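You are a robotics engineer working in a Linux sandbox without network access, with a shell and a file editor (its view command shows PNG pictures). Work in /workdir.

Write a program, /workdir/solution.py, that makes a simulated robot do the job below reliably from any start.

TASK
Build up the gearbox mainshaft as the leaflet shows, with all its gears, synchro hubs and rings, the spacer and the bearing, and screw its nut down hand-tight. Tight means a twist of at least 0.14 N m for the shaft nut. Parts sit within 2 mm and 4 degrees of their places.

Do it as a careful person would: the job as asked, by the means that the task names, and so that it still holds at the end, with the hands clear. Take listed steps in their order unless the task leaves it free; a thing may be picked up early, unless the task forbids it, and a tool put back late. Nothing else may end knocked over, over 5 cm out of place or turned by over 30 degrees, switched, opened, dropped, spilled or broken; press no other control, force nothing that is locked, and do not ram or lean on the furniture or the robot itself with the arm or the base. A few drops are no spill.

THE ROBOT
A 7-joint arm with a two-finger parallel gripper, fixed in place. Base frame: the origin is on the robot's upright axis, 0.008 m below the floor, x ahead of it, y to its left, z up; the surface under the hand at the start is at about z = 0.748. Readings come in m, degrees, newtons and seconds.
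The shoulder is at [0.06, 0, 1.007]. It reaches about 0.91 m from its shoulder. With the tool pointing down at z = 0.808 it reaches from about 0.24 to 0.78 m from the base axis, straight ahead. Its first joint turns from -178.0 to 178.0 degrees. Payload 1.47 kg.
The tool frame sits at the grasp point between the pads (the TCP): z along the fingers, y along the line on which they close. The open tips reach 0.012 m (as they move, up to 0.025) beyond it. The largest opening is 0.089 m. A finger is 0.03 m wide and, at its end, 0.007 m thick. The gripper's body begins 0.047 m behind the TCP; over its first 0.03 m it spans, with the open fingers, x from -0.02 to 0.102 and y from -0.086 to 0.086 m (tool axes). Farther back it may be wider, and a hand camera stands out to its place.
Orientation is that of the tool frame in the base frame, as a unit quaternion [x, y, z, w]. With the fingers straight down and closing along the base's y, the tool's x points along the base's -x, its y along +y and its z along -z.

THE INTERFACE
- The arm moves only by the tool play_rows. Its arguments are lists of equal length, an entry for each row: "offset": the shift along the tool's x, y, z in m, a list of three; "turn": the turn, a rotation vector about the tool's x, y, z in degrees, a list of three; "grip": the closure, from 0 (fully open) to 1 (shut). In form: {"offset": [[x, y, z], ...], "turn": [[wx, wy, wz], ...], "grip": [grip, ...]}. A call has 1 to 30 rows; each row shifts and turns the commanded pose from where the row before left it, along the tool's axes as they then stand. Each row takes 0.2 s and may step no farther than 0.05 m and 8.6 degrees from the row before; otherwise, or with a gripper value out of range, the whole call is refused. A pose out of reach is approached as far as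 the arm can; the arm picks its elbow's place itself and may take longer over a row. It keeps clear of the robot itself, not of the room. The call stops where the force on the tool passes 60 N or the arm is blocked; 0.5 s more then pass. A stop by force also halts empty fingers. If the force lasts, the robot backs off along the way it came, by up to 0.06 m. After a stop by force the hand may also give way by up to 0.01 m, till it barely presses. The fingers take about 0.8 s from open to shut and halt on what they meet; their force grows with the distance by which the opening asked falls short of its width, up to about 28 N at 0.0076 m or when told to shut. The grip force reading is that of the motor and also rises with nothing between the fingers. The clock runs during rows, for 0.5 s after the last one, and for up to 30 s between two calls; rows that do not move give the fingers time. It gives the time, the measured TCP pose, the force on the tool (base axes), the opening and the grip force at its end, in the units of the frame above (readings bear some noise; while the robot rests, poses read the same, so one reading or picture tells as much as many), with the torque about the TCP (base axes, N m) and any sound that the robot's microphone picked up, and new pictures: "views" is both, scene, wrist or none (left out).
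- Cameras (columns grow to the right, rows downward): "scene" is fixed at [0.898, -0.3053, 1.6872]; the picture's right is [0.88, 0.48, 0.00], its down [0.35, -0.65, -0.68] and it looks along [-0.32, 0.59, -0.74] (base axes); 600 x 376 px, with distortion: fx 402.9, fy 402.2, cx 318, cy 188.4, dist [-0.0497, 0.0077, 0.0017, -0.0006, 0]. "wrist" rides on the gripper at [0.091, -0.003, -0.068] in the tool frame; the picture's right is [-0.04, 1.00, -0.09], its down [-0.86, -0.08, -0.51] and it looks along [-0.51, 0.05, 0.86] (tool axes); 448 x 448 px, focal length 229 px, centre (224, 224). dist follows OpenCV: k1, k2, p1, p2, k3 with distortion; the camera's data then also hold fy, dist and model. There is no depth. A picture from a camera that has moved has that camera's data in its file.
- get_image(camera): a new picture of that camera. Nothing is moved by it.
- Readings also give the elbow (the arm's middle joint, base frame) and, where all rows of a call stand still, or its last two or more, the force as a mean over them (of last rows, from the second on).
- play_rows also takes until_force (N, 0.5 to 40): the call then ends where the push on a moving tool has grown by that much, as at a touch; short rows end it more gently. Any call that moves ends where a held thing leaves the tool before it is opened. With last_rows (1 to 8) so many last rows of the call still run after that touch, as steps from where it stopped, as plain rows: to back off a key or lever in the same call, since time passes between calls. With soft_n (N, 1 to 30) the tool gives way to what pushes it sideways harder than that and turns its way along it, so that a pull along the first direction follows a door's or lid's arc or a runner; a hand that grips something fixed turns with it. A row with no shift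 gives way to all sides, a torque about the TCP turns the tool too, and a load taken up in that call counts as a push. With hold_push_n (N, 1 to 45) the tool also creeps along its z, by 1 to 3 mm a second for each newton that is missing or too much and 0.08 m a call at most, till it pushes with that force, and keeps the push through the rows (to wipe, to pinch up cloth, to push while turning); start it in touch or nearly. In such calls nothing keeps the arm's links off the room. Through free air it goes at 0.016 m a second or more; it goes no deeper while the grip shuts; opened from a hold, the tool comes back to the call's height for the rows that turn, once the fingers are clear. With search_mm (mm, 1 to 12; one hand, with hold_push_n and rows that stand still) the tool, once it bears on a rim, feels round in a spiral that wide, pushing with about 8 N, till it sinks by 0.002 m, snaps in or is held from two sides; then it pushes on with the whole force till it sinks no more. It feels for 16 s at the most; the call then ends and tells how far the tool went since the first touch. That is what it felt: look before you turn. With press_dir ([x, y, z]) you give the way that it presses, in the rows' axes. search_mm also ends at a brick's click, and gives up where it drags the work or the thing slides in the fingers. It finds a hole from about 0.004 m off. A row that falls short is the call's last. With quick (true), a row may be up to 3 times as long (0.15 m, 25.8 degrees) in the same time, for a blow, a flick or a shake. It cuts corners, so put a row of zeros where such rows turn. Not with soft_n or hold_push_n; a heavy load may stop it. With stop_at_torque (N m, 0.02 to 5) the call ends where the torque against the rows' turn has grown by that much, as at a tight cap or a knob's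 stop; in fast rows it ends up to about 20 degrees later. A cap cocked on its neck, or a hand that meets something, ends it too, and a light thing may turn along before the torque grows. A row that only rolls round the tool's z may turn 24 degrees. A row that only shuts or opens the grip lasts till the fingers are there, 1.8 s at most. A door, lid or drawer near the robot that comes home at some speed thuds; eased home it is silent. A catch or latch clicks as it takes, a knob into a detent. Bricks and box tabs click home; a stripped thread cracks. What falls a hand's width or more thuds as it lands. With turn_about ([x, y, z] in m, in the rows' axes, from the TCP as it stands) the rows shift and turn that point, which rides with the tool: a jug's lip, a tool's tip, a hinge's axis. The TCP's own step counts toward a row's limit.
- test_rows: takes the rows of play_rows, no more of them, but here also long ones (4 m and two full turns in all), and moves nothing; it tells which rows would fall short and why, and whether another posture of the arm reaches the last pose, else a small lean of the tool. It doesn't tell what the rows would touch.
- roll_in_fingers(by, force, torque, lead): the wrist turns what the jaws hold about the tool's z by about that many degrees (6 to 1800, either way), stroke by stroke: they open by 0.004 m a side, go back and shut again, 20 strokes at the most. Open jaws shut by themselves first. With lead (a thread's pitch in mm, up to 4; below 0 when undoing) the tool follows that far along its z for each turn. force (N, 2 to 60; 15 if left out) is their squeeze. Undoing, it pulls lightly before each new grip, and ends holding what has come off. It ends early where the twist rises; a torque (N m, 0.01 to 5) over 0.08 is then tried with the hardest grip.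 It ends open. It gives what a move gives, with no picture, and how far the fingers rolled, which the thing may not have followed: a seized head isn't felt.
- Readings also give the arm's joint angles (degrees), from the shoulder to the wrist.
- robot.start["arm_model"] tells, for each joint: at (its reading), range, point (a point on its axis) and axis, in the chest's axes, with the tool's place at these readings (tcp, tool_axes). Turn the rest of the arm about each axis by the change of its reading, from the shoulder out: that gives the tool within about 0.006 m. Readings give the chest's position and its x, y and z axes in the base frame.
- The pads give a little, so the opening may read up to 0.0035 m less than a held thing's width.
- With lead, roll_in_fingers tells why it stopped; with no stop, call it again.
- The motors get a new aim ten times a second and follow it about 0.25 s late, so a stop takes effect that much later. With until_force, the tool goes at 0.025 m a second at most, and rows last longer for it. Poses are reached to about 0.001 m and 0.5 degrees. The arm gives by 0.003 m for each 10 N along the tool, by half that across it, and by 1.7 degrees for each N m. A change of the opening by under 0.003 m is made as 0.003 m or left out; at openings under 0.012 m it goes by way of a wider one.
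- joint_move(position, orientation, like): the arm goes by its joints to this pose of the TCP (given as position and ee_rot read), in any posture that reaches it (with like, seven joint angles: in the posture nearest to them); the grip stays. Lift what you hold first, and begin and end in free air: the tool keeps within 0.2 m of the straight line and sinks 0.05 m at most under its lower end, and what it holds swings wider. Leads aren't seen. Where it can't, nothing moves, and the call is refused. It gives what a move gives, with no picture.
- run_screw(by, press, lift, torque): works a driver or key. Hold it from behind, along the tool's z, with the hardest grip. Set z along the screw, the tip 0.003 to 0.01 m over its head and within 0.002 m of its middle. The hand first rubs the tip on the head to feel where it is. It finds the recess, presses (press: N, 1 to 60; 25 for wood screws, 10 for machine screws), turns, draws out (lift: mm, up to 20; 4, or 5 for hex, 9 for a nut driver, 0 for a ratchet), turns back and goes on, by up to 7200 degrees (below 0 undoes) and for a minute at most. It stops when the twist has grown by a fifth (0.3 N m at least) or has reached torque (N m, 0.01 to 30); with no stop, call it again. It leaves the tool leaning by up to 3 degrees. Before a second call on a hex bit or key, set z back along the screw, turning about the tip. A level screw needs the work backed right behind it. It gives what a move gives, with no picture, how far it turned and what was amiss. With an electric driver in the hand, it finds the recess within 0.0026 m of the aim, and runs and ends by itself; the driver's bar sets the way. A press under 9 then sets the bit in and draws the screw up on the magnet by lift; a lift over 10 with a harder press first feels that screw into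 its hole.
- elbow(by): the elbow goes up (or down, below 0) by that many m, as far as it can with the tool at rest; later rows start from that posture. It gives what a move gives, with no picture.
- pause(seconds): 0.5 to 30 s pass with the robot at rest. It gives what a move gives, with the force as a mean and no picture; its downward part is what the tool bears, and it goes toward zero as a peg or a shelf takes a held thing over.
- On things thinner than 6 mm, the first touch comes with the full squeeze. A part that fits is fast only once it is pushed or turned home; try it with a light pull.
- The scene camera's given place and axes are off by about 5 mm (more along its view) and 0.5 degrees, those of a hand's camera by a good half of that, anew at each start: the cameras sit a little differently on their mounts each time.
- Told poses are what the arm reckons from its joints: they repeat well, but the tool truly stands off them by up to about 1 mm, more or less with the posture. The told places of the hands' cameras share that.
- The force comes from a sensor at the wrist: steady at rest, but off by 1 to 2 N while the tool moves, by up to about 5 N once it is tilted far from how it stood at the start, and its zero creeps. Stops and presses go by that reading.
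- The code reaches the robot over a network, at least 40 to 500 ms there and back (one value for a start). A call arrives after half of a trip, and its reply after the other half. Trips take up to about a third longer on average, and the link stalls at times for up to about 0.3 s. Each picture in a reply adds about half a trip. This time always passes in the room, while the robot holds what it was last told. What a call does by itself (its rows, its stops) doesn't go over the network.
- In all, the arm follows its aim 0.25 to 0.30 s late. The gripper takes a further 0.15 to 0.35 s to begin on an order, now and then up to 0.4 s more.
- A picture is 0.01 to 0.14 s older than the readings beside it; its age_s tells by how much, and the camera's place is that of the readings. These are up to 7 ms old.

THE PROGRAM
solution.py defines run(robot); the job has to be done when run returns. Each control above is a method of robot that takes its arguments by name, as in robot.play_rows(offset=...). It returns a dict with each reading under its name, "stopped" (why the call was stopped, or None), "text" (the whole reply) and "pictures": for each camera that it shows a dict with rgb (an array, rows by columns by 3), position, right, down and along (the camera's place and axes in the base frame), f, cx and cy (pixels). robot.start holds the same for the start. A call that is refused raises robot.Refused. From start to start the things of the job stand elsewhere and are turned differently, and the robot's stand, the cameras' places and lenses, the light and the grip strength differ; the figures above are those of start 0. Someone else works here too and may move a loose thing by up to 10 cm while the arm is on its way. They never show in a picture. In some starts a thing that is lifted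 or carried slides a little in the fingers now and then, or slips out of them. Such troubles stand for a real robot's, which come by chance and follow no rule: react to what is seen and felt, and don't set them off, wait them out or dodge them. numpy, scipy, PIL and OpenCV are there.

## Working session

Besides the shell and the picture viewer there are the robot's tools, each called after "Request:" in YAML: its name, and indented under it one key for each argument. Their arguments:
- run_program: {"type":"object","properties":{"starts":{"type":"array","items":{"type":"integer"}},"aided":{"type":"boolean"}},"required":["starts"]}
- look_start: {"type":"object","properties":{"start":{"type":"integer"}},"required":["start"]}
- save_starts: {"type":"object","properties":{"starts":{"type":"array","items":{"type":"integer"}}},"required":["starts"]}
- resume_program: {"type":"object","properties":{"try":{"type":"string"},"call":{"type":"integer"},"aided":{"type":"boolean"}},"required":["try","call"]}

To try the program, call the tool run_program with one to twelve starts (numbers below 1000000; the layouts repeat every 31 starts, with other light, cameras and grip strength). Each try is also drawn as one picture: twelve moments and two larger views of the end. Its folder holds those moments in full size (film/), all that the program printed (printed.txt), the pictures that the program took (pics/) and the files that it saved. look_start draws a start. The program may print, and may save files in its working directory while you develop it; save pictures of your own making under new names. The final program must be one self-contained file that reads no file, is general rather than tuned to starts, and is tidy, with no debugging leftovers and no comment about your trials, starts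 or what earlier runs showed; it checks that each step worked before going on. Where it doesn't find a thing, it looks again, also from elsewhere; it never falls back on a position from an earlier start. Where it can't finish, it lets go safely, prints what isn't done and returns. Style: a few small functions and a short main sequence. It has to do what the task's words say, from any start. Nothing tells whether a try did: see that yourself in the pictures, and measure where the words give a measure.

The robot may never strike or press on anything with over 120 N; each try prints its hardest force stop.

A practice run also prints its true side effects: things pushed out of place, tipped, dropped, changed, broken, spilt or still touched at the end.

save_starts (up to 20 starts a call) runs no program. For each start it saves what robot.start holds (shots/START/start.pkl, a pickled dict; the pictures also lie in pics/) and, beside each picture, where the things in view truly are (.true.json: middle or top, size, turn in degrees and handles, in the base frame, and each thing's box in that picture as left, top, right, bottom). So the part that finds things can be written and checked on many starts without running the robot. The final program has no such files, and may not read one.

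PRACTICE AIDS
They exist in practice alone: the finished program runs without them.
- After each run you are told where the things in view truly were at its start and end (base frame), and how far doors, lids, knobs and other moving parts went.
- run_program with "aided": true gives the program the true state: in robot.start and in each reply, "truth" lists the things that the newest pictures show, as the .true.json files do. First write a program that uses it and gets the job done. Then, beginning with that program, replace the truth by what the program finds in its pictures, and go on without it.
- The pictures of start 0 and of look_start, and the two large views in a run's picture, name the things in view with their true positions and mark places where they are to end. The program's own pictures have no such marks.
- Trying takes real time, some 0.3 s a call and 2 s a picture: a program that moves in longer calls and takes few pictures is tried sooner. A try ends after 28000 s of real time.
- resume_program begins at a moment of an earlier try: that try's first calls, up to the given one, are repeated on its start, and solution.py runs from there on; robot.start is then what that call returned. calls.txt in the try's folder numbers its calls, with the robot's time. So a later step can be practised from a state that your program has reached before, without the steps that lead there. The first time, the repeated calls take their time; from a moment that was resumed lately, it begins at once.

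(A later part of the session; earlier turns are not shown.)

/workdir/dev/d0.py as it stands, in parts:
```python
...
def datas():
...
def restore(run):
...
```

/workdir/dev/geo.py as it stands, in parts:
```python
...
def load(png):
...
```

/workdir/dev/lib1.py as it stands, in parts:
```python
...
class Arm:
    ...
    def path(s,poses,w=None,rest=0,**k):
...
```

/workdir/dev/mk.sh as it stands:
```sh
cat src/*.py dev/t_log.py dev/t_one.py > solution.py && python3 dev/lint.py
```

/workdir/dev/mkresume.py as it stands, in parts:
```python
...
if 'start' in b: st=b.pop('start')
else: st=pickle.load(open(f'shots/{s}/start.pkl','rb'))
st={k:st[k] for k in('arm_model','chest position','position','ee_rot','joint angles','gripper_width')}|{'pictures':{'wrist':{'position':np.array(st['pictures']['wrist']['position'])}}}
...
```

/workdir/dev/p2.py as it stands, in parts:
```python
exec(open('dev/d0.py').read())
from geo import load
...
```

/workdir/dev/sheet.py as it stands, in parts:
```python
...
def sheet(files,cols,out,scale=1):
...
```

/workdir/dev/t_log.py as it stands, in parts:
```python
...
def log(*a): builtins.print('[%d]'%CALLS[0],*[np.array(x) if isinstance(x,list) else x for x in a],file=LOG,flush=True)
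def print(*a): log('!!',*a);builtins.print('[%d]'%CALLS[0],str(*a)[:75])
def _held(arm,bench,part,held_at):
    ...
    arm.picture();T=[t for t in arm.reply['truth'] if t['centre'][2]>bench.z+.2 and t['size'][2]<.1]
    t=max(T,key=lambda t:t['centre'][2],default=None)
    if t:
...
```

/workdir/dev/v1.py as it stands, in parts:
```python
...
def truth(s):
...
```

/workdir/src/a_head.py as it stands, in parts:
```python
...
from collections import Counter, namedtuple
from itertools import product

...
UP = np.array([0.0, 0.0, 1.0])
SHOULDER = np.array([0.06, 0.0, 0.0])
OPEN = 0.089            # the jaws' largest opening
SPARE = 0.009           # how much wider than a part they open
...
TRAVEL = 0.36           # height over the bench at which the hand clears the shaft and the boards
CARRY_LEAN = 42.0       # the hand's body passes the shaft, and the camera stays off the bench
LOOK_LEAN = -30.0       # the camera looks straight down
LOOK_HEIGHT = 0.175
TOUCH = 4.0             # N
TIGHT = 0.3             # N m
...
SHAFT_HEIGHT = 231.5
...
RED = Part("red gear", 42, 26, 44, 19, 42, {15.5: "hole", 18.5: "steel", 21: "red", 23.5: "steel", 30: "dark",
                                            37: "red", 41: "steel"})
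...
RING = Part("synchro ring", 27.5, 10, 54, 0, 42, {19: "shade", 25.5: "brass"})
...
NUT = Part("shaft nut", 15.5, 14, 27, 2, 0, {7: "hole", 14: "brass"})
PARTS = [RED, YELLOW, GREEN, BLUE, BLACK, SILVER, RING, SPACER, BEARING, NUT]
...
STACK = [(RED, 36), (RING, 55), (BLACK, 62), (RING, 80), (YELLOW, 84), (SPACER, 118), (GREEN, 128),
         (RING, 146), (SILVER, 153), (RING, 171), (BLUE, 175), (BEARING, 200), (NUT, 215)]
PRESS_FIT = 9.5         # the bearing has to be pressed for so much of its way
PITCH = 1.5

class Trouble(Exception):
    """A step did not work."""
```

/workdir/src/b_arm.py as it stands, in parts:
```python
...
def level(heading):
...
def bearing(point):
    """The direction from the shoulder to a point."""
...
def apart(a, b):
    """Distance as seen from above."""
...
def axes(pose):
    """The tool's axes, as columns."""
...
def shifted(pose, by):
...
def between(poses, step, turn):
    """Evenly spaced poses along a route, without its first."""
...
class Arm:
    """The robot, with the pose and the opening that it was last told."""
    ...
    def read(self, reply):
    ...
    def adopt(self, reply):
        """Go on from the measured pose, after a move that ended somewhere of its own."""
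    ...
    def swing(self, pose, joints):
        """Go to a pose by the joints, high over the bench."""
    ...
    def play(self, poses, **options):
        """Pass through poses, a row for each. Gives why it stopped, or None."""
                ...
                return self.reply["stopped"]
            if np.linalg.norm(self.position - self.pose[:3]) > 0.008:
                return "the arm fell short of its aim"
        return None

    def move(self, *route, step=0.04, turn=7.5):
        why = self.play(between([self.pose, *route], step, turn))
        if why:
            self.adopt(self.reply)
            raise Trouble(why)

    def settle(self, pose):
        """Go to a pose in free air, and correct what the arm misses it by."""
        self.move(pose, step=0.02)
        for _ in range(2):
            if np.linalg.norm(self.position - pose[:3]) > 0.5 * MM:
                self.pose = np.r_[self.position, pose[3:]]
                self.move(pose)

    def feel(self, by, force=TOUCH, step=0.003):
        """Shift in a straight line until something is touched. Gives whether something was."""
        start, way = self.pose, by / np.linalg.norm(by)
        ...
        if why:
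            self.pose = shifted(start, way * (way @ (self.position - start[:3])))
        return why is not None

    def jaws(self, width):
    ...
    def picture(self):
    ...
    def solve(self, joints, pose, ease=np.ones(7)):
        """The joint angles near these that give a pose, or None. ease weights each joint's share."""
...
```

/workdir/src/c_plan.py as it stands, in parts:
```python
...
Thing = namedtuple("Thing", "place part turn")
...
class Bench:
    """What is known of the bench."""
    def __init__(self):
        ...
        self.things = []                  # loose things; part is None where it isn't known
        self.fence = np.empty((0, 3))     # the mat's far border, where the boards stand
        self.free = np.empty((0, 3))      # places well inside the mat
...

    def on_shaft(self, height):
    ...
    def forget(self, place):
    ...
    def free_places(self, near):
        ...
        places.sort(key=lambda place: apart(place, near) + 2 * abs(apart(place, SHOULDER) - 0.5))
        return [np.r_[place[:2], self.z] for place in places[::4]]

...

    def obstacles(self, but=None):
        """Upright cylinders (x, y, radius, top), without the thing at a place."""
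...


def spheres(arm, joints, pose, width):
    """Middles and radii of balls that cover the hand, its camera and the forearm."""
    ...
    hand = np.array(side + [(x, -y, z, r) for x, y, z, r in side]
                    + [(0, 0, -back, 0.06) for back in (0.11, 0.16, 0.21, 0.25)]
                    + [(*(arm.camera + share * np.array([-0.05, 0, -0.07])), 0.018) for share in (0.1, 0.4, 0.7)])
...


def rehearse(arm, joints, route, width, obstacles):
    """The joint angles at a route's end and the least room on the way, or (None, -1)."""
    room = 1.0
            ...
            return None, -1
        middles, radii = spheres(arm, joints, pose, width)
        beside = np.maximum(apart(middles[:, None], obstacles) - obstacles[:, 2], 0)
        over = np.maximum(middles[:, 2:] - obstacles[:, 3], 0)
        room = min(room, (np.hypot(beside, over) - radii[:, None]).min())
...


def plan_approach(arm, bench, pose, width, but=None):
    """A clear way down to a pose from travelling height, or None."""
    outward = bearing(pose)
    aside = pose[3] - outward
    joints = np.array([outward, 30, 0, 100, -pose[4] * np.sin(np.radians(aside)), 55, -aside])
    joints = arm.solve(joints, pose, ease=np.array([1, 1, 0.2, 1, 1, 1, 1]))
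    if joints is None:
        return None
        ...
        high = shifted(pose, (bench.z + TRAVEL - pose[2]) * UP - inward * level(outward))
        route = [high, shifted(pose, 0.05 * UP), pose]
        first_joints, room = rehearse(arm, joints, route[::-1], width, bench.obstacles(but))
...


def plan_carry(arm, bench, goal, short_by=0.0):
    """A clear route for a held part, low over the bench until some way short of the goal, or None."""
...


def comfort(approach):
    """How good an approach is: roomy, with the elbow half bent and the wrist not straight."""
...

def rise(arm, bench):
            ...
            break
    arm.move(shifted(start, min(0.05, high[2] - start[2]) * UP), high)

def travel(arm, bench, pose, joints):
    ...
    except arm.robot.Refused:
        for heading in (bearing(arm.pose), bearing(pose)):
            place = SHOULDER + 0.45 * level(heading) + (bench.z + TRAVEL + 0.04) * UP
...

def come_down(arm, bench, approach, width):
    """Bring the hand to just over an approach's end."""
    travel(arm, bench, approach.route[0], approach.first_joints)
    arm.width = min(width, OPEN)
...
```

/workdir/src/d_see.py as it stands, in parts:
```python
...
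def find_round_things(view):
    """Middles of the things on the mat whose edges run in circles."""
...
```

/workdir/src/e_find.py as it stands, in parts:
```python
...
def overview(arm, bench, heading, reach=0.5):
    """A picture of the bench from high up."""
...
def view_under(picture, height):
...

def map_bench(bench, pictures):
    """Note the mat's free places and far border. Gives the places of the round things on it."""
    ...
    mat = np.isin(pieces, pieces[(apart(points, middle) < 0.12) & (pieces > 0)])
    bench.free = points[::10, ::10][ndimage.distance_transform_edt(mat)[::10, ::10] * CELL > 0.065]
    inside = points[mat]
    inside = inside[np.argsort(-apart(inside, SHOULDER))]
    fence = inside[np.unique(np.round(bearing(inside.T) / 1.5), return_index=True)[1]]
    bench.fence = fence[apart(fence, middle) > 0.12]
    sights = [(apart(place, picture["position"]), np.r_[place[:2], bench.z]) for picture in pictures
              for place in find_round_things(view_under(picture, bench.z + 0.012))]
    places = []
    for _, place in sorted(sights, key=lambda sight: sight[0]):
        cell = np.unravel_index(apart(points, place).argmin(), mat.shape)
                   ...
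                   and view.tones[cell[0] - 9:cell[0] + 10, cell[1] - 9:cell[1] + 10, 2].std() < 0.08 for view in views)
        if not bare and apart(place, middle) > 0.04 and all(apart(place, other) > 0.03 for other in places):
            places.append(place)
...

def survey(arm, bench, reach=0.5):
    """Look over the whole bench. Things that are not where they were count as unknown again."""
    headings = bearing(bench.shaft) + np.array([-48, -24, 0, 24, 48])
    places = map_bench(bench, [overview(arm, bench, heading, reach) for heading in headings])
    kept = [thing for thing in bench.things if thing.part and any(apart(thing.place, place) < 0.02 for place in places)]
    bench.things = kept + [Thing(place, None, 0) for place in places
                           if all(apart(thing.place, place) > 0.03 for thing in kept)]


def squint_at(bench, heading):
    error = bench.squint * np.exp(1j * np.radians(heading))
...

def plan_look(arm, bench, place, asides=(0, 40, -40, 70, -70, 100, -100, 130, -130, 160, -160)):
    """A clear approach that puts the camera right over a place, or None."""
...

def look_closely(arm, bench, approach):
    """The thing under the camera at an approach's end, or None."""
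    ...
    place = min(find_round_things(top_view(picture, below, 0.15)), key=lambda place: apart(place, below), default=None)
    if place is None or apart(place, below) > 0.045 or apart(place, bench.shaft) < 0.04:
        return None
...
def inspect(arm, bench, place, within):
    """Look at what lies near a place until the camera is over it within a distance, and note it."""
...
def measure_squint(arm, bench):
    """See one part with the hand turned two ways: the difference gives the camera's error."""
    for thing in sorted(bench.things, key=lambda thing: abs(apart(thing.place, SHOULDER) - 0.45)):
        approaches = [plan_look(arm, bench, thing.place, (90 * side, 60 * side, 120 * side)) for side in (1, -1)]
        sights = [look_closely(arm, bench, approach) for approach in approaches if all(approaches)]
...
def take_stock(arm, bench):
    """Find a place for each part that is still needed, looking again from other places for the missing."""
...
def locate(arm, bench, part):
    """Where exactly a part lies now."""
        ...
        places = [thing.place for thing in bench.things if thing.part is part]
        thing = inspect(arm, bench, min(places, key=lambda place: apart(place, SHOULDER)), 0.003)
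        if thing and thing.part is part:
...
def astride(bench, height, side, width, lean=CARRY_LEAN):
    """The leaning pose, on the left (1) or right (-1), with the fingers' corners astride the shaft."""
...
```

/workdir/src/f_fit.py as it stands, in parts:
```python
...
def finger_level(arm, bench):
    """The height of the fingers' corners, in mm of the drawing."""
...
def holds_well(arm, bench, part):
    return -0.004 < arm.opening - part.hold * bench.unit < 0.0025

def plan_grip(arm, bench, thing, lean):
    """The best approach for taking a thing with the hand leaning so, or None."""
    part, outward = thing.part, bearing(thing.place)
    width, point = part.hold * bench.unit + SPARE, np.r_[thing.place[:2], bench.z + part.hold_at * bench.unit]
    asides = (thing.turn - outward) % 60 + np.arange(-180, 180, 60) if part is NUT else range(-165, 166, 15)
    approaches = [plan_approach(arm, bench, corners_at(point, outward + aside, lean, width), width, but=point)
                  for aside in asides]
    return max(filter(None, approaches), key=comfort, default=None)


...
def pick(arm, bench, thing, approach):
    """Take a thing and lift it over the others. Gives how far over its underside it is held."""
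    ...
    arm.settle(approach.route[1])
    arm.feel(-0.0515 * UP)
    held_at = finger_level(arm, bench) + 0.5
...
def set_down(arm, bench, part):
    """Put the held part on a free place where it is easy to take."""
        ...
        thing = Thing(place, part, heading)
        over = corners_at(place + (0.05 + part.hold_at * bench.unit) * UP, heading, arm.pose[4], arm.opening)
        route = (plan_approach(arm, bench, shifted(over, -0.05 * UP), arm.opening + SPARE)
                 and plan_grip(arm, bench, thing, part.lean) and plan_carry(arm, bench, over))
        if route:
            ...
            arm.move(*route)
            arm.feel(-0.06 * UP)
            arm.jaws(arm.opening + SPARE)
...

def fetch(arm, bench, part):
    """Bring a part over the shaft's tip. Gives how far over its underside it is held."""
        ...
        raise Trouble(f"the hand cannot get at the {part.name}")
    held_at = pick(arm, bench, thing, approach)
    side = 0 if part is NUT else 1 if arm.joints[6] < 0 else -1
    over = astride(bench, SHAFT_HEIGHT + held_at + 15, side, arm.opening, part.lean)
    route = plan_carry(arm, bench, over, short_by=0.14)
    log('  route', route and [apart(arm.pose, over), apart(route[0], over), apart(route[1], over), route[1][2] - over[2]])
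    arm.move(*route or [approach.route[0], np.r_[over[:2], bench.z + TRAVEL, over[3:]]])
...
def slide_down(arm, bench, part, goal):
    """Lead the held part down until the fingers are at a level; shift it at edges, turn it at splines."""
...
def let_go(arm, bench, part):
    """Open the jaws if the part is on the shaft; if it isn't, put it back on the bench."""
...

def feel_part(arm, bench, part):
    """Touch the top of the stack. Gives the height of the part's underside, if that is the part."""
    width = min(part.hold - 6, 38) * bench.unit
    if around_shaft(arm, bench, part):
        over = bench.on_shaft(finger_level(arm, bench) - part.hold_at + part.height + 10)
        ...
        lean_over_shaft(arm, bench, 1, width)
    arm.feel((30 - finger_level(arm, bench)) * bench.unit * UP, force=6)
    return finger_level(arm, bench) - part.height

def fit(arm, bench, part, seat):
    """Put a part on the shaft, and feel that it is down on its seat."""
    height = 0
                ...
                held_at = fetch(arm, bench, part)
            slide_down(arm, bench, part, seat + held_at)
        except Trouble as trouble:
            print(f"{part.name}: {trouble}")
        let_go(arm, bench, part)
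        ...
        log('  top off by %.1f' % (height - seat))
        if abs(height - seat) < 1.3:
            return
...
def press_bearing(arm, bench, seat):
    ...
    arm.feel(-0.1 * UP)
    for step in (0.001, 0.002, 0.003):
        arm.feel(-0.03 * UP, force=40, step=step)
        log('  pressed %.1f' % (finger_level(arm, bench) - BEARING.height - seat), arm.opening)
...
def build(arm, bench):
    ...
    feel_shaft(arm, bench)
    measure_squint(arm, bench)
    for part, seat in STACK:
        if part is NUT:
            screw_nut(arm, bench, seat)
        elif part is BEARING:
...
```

View /workdir/dev/s1.png

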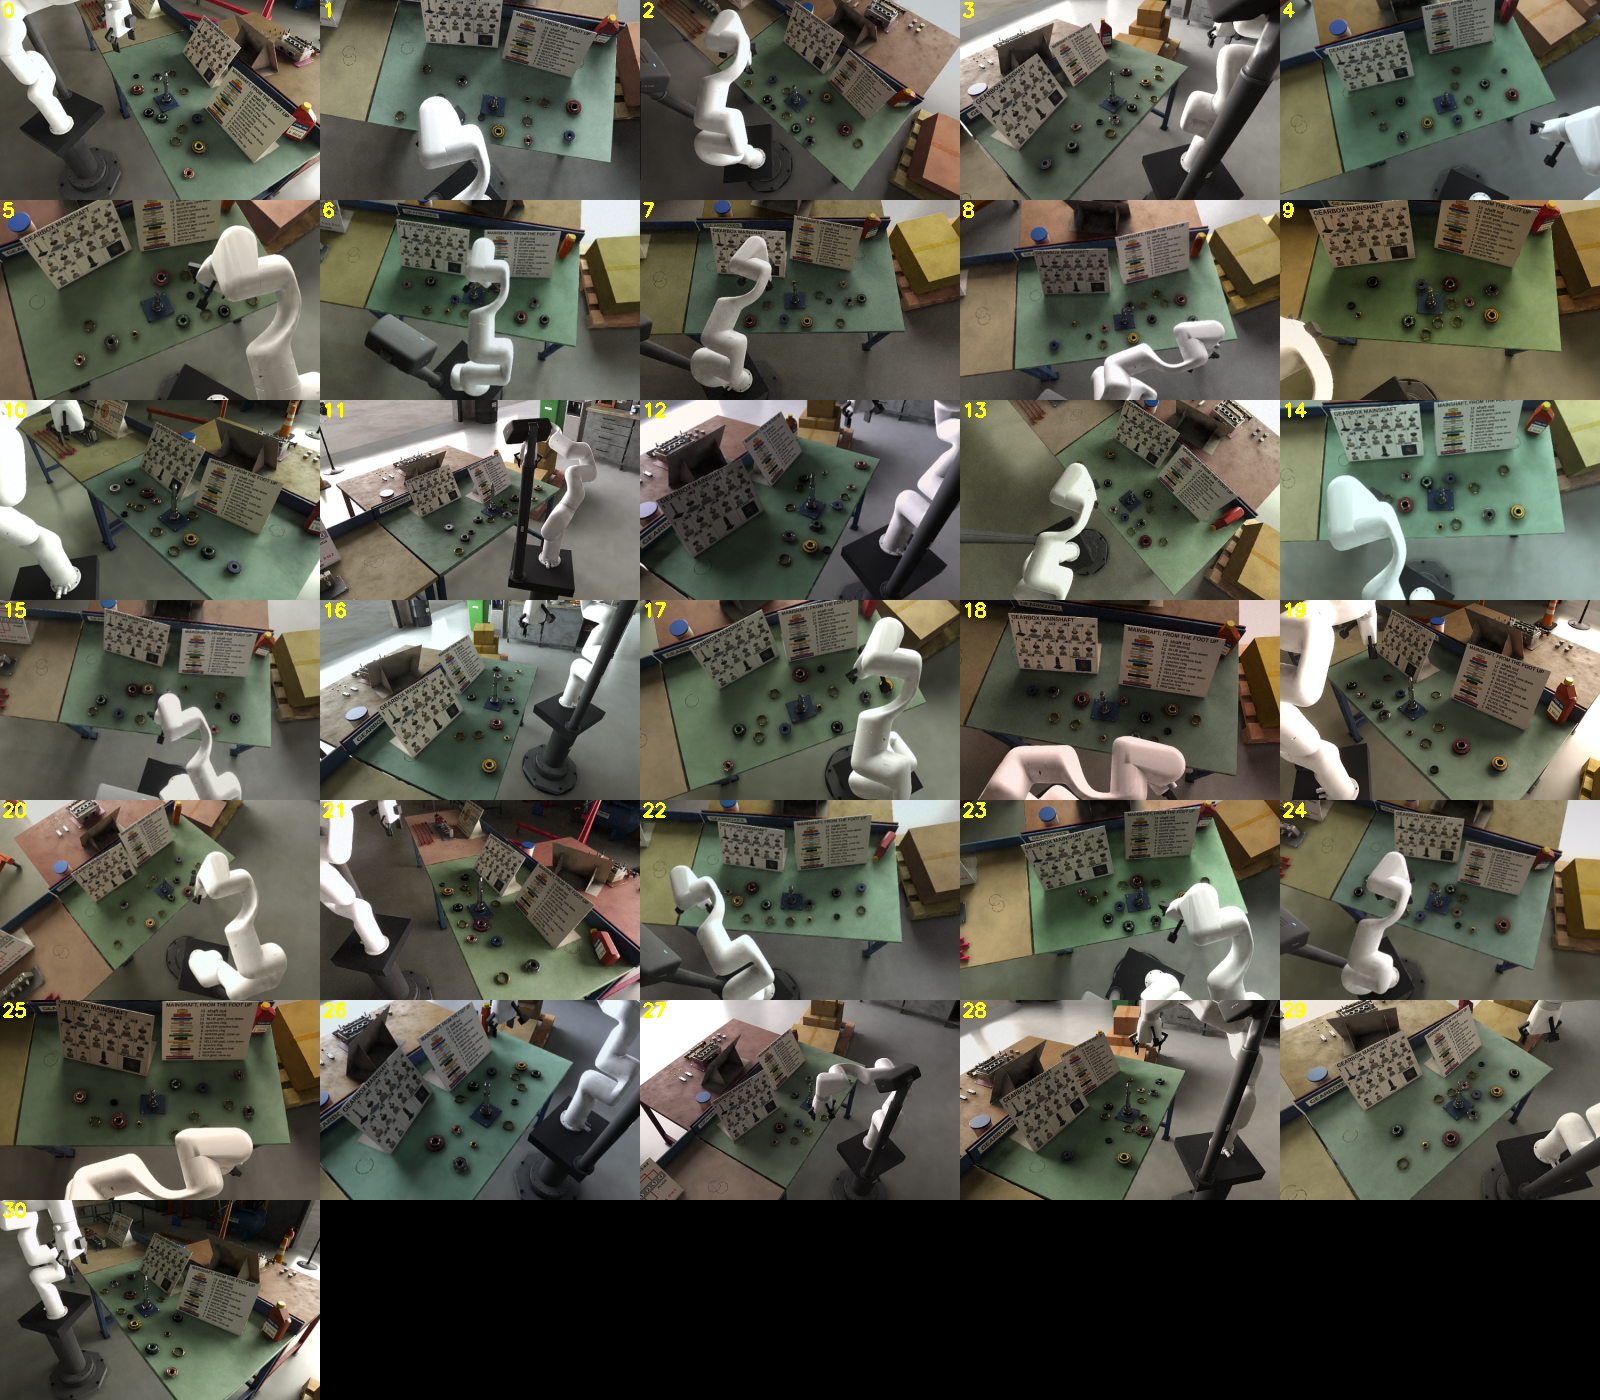

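```bash
cd /workdir && for s in 0 2 4 7 10 6; do echo -n "$s: "; grep "top off" runs/020_start$s/log.txt | awk '{printf "%s ",$5}' | cut -c1-110; grep -E "pick|stop " runs/020_start$s/log.txt | awk '/pick/{printf "| %s ",substr($3,1,3)} / stop /{printf "%.0f ",$3}'; echo; grep -E "width" runs/020_start$s/log.txt | awk '{printf "%s ",$3}'; echo; done
```

```text
0: 0.3 0.3 0.2 0.0 -0.0 -0.3 -0.1 0.1 -0.0 0.0 -0.2 -1.5 -2.2 -2.5 -2.7 -3.0 -3.1 -2.8 
| red 0 | syn 1 | bla 20 15 17 16 -0 | syn 0 | yel -0 | spa -0 | gre -0 | syn 0 | sil 17 -0 | syn 0 | blu -0 | bal -0 
43.8 54.5 59.3 54.8 73.8 38.1 66.1 54.2 59.6 54.8 58.0 45.4 
2: 0.2 -2.9 -0.0 0.1 0.1 0.1 -0.1 0.1 
| red 0 | syn | syn | syn 1 | bla -0 | syn -0 | yel 2 | spa -0 | gre -0 
42.6 53.8 53.4 54.9 59.0 54.9 73.9 37.3 66.4 
4: -0.2 0.0 0.1 0.0 -1.7 -0.2 -0.4 0.1 0.1 0.4 0.7 -0.1 -0.8 -14.9 0.2 
| red 0 | syn 0 | bla 20 20 20 20 19 18 16 -0 | syn 0 | yel -0 | spa -1 | gre -1 | syn 0 | sil 19 21 19 18 17 1 | syn -0 | blu -0 | bal -1 | sha | sha -2 
43.7 53.9 59.1 53.9 71.4 36.9 65.3 53.6 59.1 54.4 56.9 45.5 27.1 27.1 
7: 0.2 0.1 0.2 -0.2 0.0 0.2 0.3 -0.1 -0.2 0.0 -0.1 -3.0 -3.8 -3.8 -3.9 -4.3 -4.2 -4.8 
| red 1 | syn 1 | bla 18 20 19 17 16 15 -1 | syn 0 | yel 0 | spa 0 | gre -0 | syn -0 | sil 20 21 20 21 -0 | syn 0 | blu 0 | bal -2 
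43.8 55.0 57.7 53.8 73.9 36.9 66.0 52.7 59.6 55.0 59.2 46.7 
10: -0.0 -0.1 -0.4 -0.3 -0.1 0.1 -35.1 0.1 0.2 -19.3 -18.9 0.0 -6.0 -5.9 -6.0 -6.1 -6.0 -6.0 -6.0 
| red 1 | syn -0 | bla 22 20 18 1 | syn 0 | yel 0 | spa 0 | gre | gre -0 | syn 0 | sil | sil | sil 21 19 18 15 17 -0 
42.6 53.5 59.9 53.2 73.5 37.6 64.9 64.6 53.7 0.0 59.9 58.2 
6: -25.8 -0.1 -0.1 -19.0 0.1 0.0 -1.2 -10.1 -0.1 0.1 -0.2 0.0 -0.1 -0.2 -0.5 -15.0 0.1 
| red | red 1 | syn -0 | bla | bla 17 -1 | syn 1 | yel -0 | spa 0 | gre 45 -1 | syn -0 | sil 20 21 21 20 19 18 17 -0 | syn | syn -1 | blu 0 | bal -0 | sha 0 
51.7 42.9 54.4 59.7 58.8 54.4 71.9 36.6 66.6 53.7 59.7 54.8 53.7 57.7 46.4 27.0 
```

```bash
cd /workdir && python3 - <<'EOF'
def sub(f,*pairs):
    s=open(f).read()
    for a,b in pairs:
        if isinstance(a,tuple):
            i=s.index(a[0]);j=s.index(a[1],i);s=s[:i]+b+s[j:]
        else:
            assert s.count(a)==1,(f,a,s.count(a));s=s.replace(a,b)
    open(f,'w').write(s)
import inspect
open('dev/sub.py','w').write('''def sub(f,*pairs):
    s=open(f).read()
    for a,b in pairs:
        if isinstance(a,tuple):
            i=s.index(a[0]);j=s.index(a[1],i) if a[1] else len(s);s=s[:i]+b+s[j:]
        else:
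            assert s.count(a)==1,(f,a,s.count(a));s=s.replace(a,b)
    open(f,'w').write(s)
''')
sub('src/a_head.py',("PITCH = 1.5","PITCH = 2.0"),("CARRY_LEAN = 42.0 ","LIFT = 0.055            # how far a part is lifted to pass over the others\nCARRY_LEAN = 42.0 "),
 ("LOOK_LEAN = -30.0       # the camera looks straight down\nLOOK_HEIGHT = 0.175\n","LOOKS = [(0.175, -30), (0.175, -45), (0.175, -10), (0.26, -30), (0.26, -45), (0.36, -30)]   # height and lean\n"))
sub('src/b_arm.py',('''            if np.linalg.norm(self.position - self.pose[:3]) > 0.008:
                return "the arm fell short of its aim"
''',''),
(('    def move(self','    def settle'),'''    def move(self, *route, step=0.04, turn=7.5):
        why = self.play(between([self.pose, *route], step, turn))
        if why:
            self.adopt(self.reply)
            raise Trouble(why)
        if self.relieve():
            raise Trouble("something holds the hand back")

    def relieve(self):
        """Stop pushing if the hand is held back from its aim. Gives whether it was."""
        held_back = np.linalg.norm(self.position - self.pose[:3]) > 0.008
        if held_back:
            self.play(between([self.pose, np.r_[self.position, self.pose[3:]]], 0.01, 1))
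        return held_back

'''),("        return why is not None\n","        return why is not None or self.relieve()\n"))
sub('src/c_plan.py',
(('    def obstacles','def spheres'),'''    def obstacles(self, but=None, boards=True):
        """Upright cylinders (x, y, radius, top), without the thing at a place."""
        sized = [(self.shaft, 14, SHAFT_HEIGHT), (self.shaft, 34, 36), (self.shaft, 62, 12)]
        sized += [(self.shaft, part.radius, seat + part.height) for part, seat in STACK[:-len(self.to_do)]]
        sized += [(thing.place, *((thing.part.radius, thing.part.height) if thing.part else (40, 34)))
                  for thing in self.things if but is None or apart(thing.place, but) > 0.025]
        sized += [(place + back * level(bearing(place)), 0, top) for place in self.fence if boards
                  for back, top in ((0, 90), (0.018, 180), (0.036, 300))]
        return np.array([[*place[:2], radius * self.unit, self.z + top * self.unit] for place, radius, top in sized])


'''),
("# the mat's far border, where the boards stand","# the mat's far border, from which the boards slope back"),
("for place in places[::4]]","for place in places]"),
('''def rehearse(arm, joints, route, width, obstacles):
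    """The joint angles at a route's end and the least room on the way, or (None, -1)."""''','''def rehearse(arm, joints, route, width, obstacles, load=0.0):
    """The joint angles at a route's end and the least room on the way, or (None, -1). load: a held part's radius."""'''),
("        middles, radii = spheres(arm, joints, pose, width)\n","""        middles, radii = spheres(arm, joints, pose, width)
        middles, radii = np.vstack([middles, pose[:3] + (load - 0.025) * UP]), np.r_[radii, load]
"""),
(('def plan_carry','def comfort'),'''def plan_carry(arm, bench, goal, load):
    """A clear route for a held part, or None. It keeps low, and passes over as few things as it can."""
    start, things, obstacles = arm.pose, bench.obstacles(boards=False), bench.obstacles()

    def risk(a, b, least=0.0):
        points = np.linspace(*np.broadcast_arrays(a[..., :2], b[..., :2]), 16)
        over = (apart(points[..., None, :], things) < things[:, 2] + load + 0.01).any(-1)
        return (0.1 + over.mean(0)) * (least + apart(a, b))

    def pose_at(place, height, like):
        return np.r_[place[:2], height, like[3] + bearing(place) - bearing(like), like[4]]

    spots = np.vstack([start[:3], bench.free[apart(bench.free, start) + apart(bench.free, goal) < apart(start, goal) + 0.3]])
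    low = risk(start, spots)[:, None] + risk(spots[:, None], spots)
    for foot in [*np.argsort(low.min(0) + risk(spots, spots, 0.3) + 2 * risk(spots, goal))[:30], 0]:
        for like, height in product((goal, start), (goal[2], goal[2] + 0.07)):
            route = [pose_at(spots[low[:, foot].argmin()], start[2], start), pose_at(spots[foot], start[2], like),
                     pose_at(spots[foot], height, like), pose_at(goal, height, goal), goal]
            if rehearse(arm, arm.joints, [start] + route, arm.opening, obstacles, load)[1] > 0.003:
                return route
    return None


'''),
(('        for heading in (bearing(arm.pose)','\n\ndef come_down'),'''        outward = bearing(pose)
        place = SHOULDER + 0.5 * level(outward) + (bench.z + TRAVEL) * UP
        arm.swing(np.r_[place, outward, 0], [outward, 0, 0, 80, 0, 90, 0])
        arm.move(pose)
'''))
sub('src/e_find.py',
(('    bench.free = points','    sights = ['),'''    inside = points[mat]
    inside = inside[np.argsort(apart(inside, SHOULDER))]
    front, back = (row[np.unique(np.round(bearing(row.T) / 1.5), return_index=True)[1]] for row in (inside, inside[::-1]))
    outline = np.vstack([front, back[::-1]])[:, :2].astype(np.float32)
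    bench.fence = back[apart(back, middle) > 0.12]
    bench.free = np.array([place for place in points[::20, ::20].reshape(-1, 3)
                           if cv2.pointPolygonTest(outline, tuple(place[:2]), True) > 0.07])
'''),
("for place in find_round_things(view_under(picture, bench.z + 0.012))]","for place in find_round_things(view_under(picture, bench.z + 0.012))\n              if not behind_stack(bench, picture, place)]"),
("if not bare and apart(place, middle) > 0.04 and all","if not bare and all"),
('def map_bench','''def behind_stack(bench, picture, place):
    """Whether the line of sight to a place on the bench passes through what stands on the shaft."""
    sight = np.linspace(place, picture["position"], 60)
    return (apart(sight, bench.shaft)[sight[:, 2] < bench.on_shaft(SHAFT_HEIGHT)[2]] < 0.025).any()


def map_bench'''),
(('def survey','def squint_at'),'''def survey(arm, bench, reach=0.5):
    """Look over the whole bench, and note the things that are new."""
    headings = bearing(bench.shaft) + np.array([-48, -24, 0, 24, 48])
    places = map_bench(bench, [overview(arm, bench, heading, reach) for heading in headings])
    known = [thing for thing in bench.things if thing.part]
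    bench.things = known + [Thing(place, None, 0) for place in places
                            if all(apart(thing.place, place) > 0.025 for thing in known)]


'''),
(('def plan_look','def look_closely'),'''def plan_look(arm, bench, place, asides=(0, 40, -40, 70, -70, 100, -100, 130, -130, 160, -160), looks=LOOKS):
    """A clear approach that puts the camera right over a place, or None."""
    for (height, lean), aside in product(looks, asides):
        pose = np.r_[place[:2], bench.z + height, bearing(place) + aside, lean]
        pose = shifted(pose, -axes(pose) @ arm.camera + squint_at(bench, pose[3]))
        approach = plan_approach(arm, bench, pose, OPEN)
        if approach and approach.room > 0.008:
            return approach
    return None


'''),
("or apart(place, bench.shaft) < 0.04:","or behind_stack(bench, picture, place):"),
("(90 * side, 60 * side, 120 * side)) for side in (1, -1)]","side * np.array([90, 60, 120]), LOOKS[:1]) for side in (1, -1)]"))
sub('src/c_plan.py',("route = [high, shifted(pose, 0.05 * UP), pose]","route = [high, shifted(pose, LIFT * UP), pose]"),("min(0.05, high[2]","min(LIFT, high[2]"))
sub('src/f_fit.py',("arm.feel(-0.0515 * UP)","arm.feel(-(LIFT + 0.0015) * UP)"),("(0.05 + part.hold_at","(LIFT + part.hold_at"),("shifted(over, -0.05 * UP)","shifted(over, -LIFT * UP)"),
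("plan_carry(arm, bench, over))","plan_carry(arm, bench, over, part.radius * bench.unit))"),("arm.feel(-0.06 * UP)","arm.feel(-(LIFT + 0.02) * UP)"),
("short_by=0.14","part.radius * bench.unit"),("apart(route[1], over), route[1][2] - over[2]]","apart(route[1], over), route[2][2] - over[2]]"),
("-0.004 < arm.opening","-0.0045 < arm.opening"))
EOF
cat > dev/p3.py <<'EOF'
exec(open('dev/d0.py').read())
import time
out=[]
for run in sys.argv[1:]:
    arm,b=restore(run);b.to_do=STACK[-1:];o=bearing(b.shaft);u,v=level(o),level(o+90)
    im=np.full((420,520,3),255,np.uint8);px=lambda p:(int(260-(p-b.shaft)@v*900),int(250-(p-b.shaft)@u*900))
    for f in b.fence: cv2.circle(im,px(f),2,(0,0,0),-1)
    for f in b.free: cv2.circle(im,px(f),1,(255,0,0),-1)
    cv2.circle(im,px(b.shaft),38,(0,0,0));cv2.putText(im,run+' r%.2f'%apart(b.shaft,SHOULDER),(4,410),0,.5,(0,0,0))
    for a in np.arange(-.12,.22,.04):
        for c in np.arange(-.16,.17,.04):
            p=b.shaft+a*u+c*v
            if np.hypot(a,c)<.079 or apart(b.fence,p).min()<.04: continue
            t=Thing(p,NUT,o+17*a/.04+31*c/.04);b.things=[t]
            look=next((k for k in range(len(LOOKS)) if plan_look(arm,b,p,looks=LOOKS[k:k+1])),'X')
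            g=next((k for k in (0,-20,20,-40,42) if plan_grip(arm,b,t,k)),'X')
            cv2.putText(im,f'{look}',(px(p)[0]-4,px(p)[1]-2),0,.4,(0,0,255) if look=='X' else (0,120,0));cv2.putText(im,f'{g}',(px(p)[0]-10,px(p)[1]+10),0,.4,(0,0,255) if g=='X' else (120,0,0))
    out.append(im)
sheet(out,3,'dev/s1.png')
EOF
time python3 dev/p3.py 020_start7 020_start10 020_start2
```

```text
real	0m37.802s
user	0m37.853s
sys	0m0.059s
```

View /workdir/dev/s1.png

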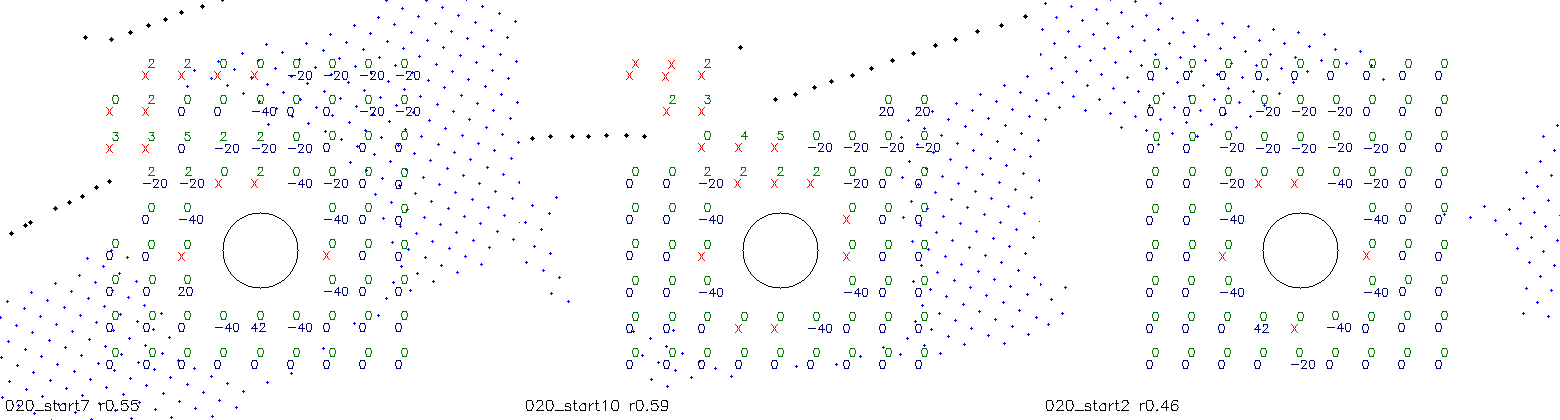

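```bash
cd /workdir && python3 - <<'EOF'
import sys;sys.path.insert(0,'dev')
from sub import sub
sub('src/c_plan.py',("(0, 0, -back, 0.06)","(0, 0, -back, 0.055)"))
sub('src/a_head.py',("from itertools","from copy import copy\nfrom itertools"))
sub('src/f_fit.py',
('''    width, point = part.hold * bench.unit + SPARE, np.r_[thing.place[:2], bench.z + part.hold_at * bench.unit]
    asides = (thing.turn - outward) % 60 + np.arange(-180, 180, 60) if part is NUT else range(-165, 166, 15)
''','''    width, point = part.hold * bench.unit + SPARE, np.r_[thing.place[:2], bench.z + part.hold_at * bench.unit]
    asides = (thing.turn - outward) % 60 + np.arange(-240, 180, 60 if part is NUT and lean == 0 else 15)
'''),
("                  for aside in asides]\n    return max(filter(None, approaches), key=comfort, default=None)\n",'''                  for aside in asides[np.abs(asides) < 170]]
    return max(filter(None, approaches), key=comfort, default=None)
'''),
(('def fetch','    held_at = pick(arm, bench, thing, approach)\n    side'),'''def move_aside(arm, bench, thing):
    """Take an awkwardly placed thing whichever way the hand can, and put it on a free place."""
    approaches = [plan_grip(arm, bench, thing, lean) for lean in (-10, -25, -40, 10, 25, 40)]
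    if not any(approaches):
        raise Trouble(f"the hand cannot get at the {thing.part.name}")
    pick(arm, bench, thing, max(filter(None, approaches), key=comfort))
    set_down(arm, bench, thing.part)


def clear_pockets(arm, bench):
    """Move the parts that the growing stack would shut in."""
    later = copy(bench)
    for thing in list(bench.things):
        later.things, later.to_do = [], STACK[-1:]
        if thing.part and not any(plan_grip(arm, later, thing, lean) for lean in (thing.part.lean, -10, -25, -40)):
            try:
                log('POCKET', thing.part.name)
                seen = inspect(arm, bench, thing.place, 0.003)
                if seen and seen.part is thing.part:
                    move_aside(arm, bench, seen)
            except (Trouble, arm.robot.Refused) as trouble:
                print(f"{thing.part.name}: {trouble}")
                let_go(arm, bench, thing.part)


def fetch(arm, bench, part):
    """Bring a part over the shaft's tip. Gives how far over its underside it is held."""
    thing = locate(arm, bench, part)
    if not plan_grip(arm, bench, thing, part.lean):
        move_aside(arm, bench, thing)
        thing = locate(arm, bench, part)
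    approach = plan_grip(arm, bench, thing, part.lean)
    if approach is None:
        raise Trouble(f"the hand cannot get at the {part.name}")
'''),
("    width = min(part.hold - 6, 38) * bench.unit\n","    width = (38 if part in (RED, RING) else 32) * bench.unit\n"),
("def feel_part(arm, bench, part):","def feel_part(arm, bench, part, seat):"),
("arm.feel((30 - finger_level(arm, bench))","arm.feel((seat + part.height - 8 - finger_level(arm, bench))"),
('''def fit(arm, bench, part, seat):
    """Put a part on the shaft, and feel that it is down on its seat."""''','''def fit(arm, bench, part, seat, short_by=0.0):
    """Put a part on the shaft, and feel that it is down on its seat, or no more than so much short of it."""'''),
('''            slide_down(arm, bench, part, seat + held_at)
        except Trouble as trouble:''','''            slide_down(arm, bench, part, seat + short_by + held_at)
        except (Trouble, arm.robot.Refused) as trouble:'''),
("feel_part(arm, bench, part)\n","feel_part(arm, bench, part, seat)\n"),
("        if abs(height - seat) < 1.3:","        if -1.4 < height - seat < short_by + 1.4:"),
("for step in (0.001, 0.002, 0.003):\n        arm.feel(-0.03 * UP","for step in (0.0015, 0.003, 0.005):\n        arm.feel(-0.044 * UP"),
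('''        except Trouble as trouble:
            print(f"{NUT''','''        except (Trouble, arm.robot.Refused) as trouble:
            print(f"{NUT'''),
("    measure_squint(arm, bench)\n","    measure_squint(arm, bench)\n    take_stock(arm, bench)\n    clear_pockets(arm, bench)\n"))
sub('src/e_find.py',("        thing = inspect(arm, bench, min(places, key=lambda place: apart(place, SHOULDER)), 0.003)","        thing = inspect(arm, bench, places[-1], 0.003)"))
sub('dev/t_log.py',("    t=max(T,","    for t in arm.reply['truth']:\n        if t['size'][2]>.1 and t['name'] not in CALLS: CALLS.append(t['name']);log('BOARD',t)\n    t=max(T,"))
EOF
sed -i 's/b.to_do=STACK\[-1:\]/b.to_do=STACK/; s/(0,-20,20,-40,42)/(0,-10,-25,-40,10,25,40)/' dev/p3.py; python3 dev/p3.py 020_start7 020_start10; sh dev/mk.sh
cat > dev/p4.py <<'EOF'
exec(open('dev/d0.py').read())
import time
class R: pass
key={'red':0,'yel':1,'gre':2,'blu':3,'bla':4,'sil':5,'syn':6,'spa':7,'bal':8,'sha':9}
out=[]
for s,d in list(datas())[:9]:
    R.start=pickle.load(open(f'shots/{s}/start.pkl','rb'));arm=Arm(R);b=Bench();b.__dict__.update(d['bench']);n=len(map_bench(b,d['pics']))
    b.things=[]
    for t in truth(s): b.forget(t['centre']);b.things.append(Thing(np.array(t['centre']),PARTS[key[t['name'][:3]]],t['yaw']))
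    o=bearing(b.shaft);u,v=level(o),level(o+90)
    im=np.full((330,520,3),255,np.uint8);px=lambda p:(int(260-(p[:3]-b.shaft)@v*450),int(170-(p[:3]-b.shaft)@u*450))
    for f in b.fence: cv2.circle(im,px(f),2,(0,0,0),-1)
    for f in b.free: cv2.circle(im,px(f),1,(255,0,0),-1)
    for t in b.things: cv2.circle(im,px(t.place),int(t.part.radius*.45),(0,0,0))
    cv2.circle(im,px(b.shaft),28,(200,0,0));cv2.putText(im,f'{s} n={n}',(4,320),0,.5,(0,0,0));ts=[]
    for k,(part,seat) in enumerate(STACK):
        b.to_do=STACK[k:];t=[t for t in b.things if t.part is part][-1];a=plan_grip(arm,b,t,part.lean);b.forget(t.place)
        cv2.putText(im,str(k) if a else 'X',(px(t.place)[0]-6,px(t.place)[1]+4),0,.4,(0,100,0))
        if not a: continue
        arm.pose=a.route[1];arm.joints=arm.solve(a.last_joints,arm.pose);arm.opening=part.hold*b.unit
        side=0 if part is NUT else 1 if arm.joints[6]<0 else -1
        t0=time.time();r=plan_carry(arm,b,astride(b,SHAFT_HEIGHT+part.hold_at+15,side,arm.opening,part.lean),part.radius*b.unit);ts.append(time.time()-t0)
        if r:
            cv2.polylines(im,[np.array([px(p) for p in [arm.pose]+r[:2]])],False,(0,0,255));cv2.polylines(im,[np.array([px(p) for p in r[2:]])],False,(255,0,255));cv2.circle(im,px(r[1]),3,(0,0,255),-1)
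        else: print('no route',s,part.name,apart(t.place,SHOULDER))
    print(s,np.round(ts,1));out.append(im)
sheet(out,3,'dev/s2.png')
EOF
python3 dev/p4.py
```

```text
unused: set() lines 1007 long [335, 543, 1007]
7 [0.1 0.1 0.3 0.1 0.1 0.2 0.1 0.4 0.1 0.1 0.3]
1 [0.4 0.1 0.1 0.1 0.1 0.  0.1 0.3 0.1 0.3 0.1 0.1 0.1]
10 [0.1 0.1 0.1 0.  0.1 0.1 0.1 0.1 0.1 0.1 0.  0.1]
11 [0.1 0.  0.2 0.  0.1 0.2 0.1 0.2 0.  0.  0.2 0.1 0.1]
2 [0.3 0.2 0.1 0.  0.1 0.1 0.1 0.8 0.1 0.1 0.1 0.1]
3 [0.1 0.2 0.  1.2 0.2 0.1 0.1 0.3 0.1 0.2 0.2 0.3 0.1]
4 [0.5 0.4 0.2 0.2 0.1 0.4 0.1 0.1 0.1 0.1 0.  0.1]
5 [0.1 0.1 0.2 0.2 1.4 0.1 0.1 0.2 0.1 0.2 0.3 0.2 0.1]
6 [0.2 0.5 0.1 0.1 0.1 0.1 0.1 0.3 0.  0.  0.2 0. ]
```

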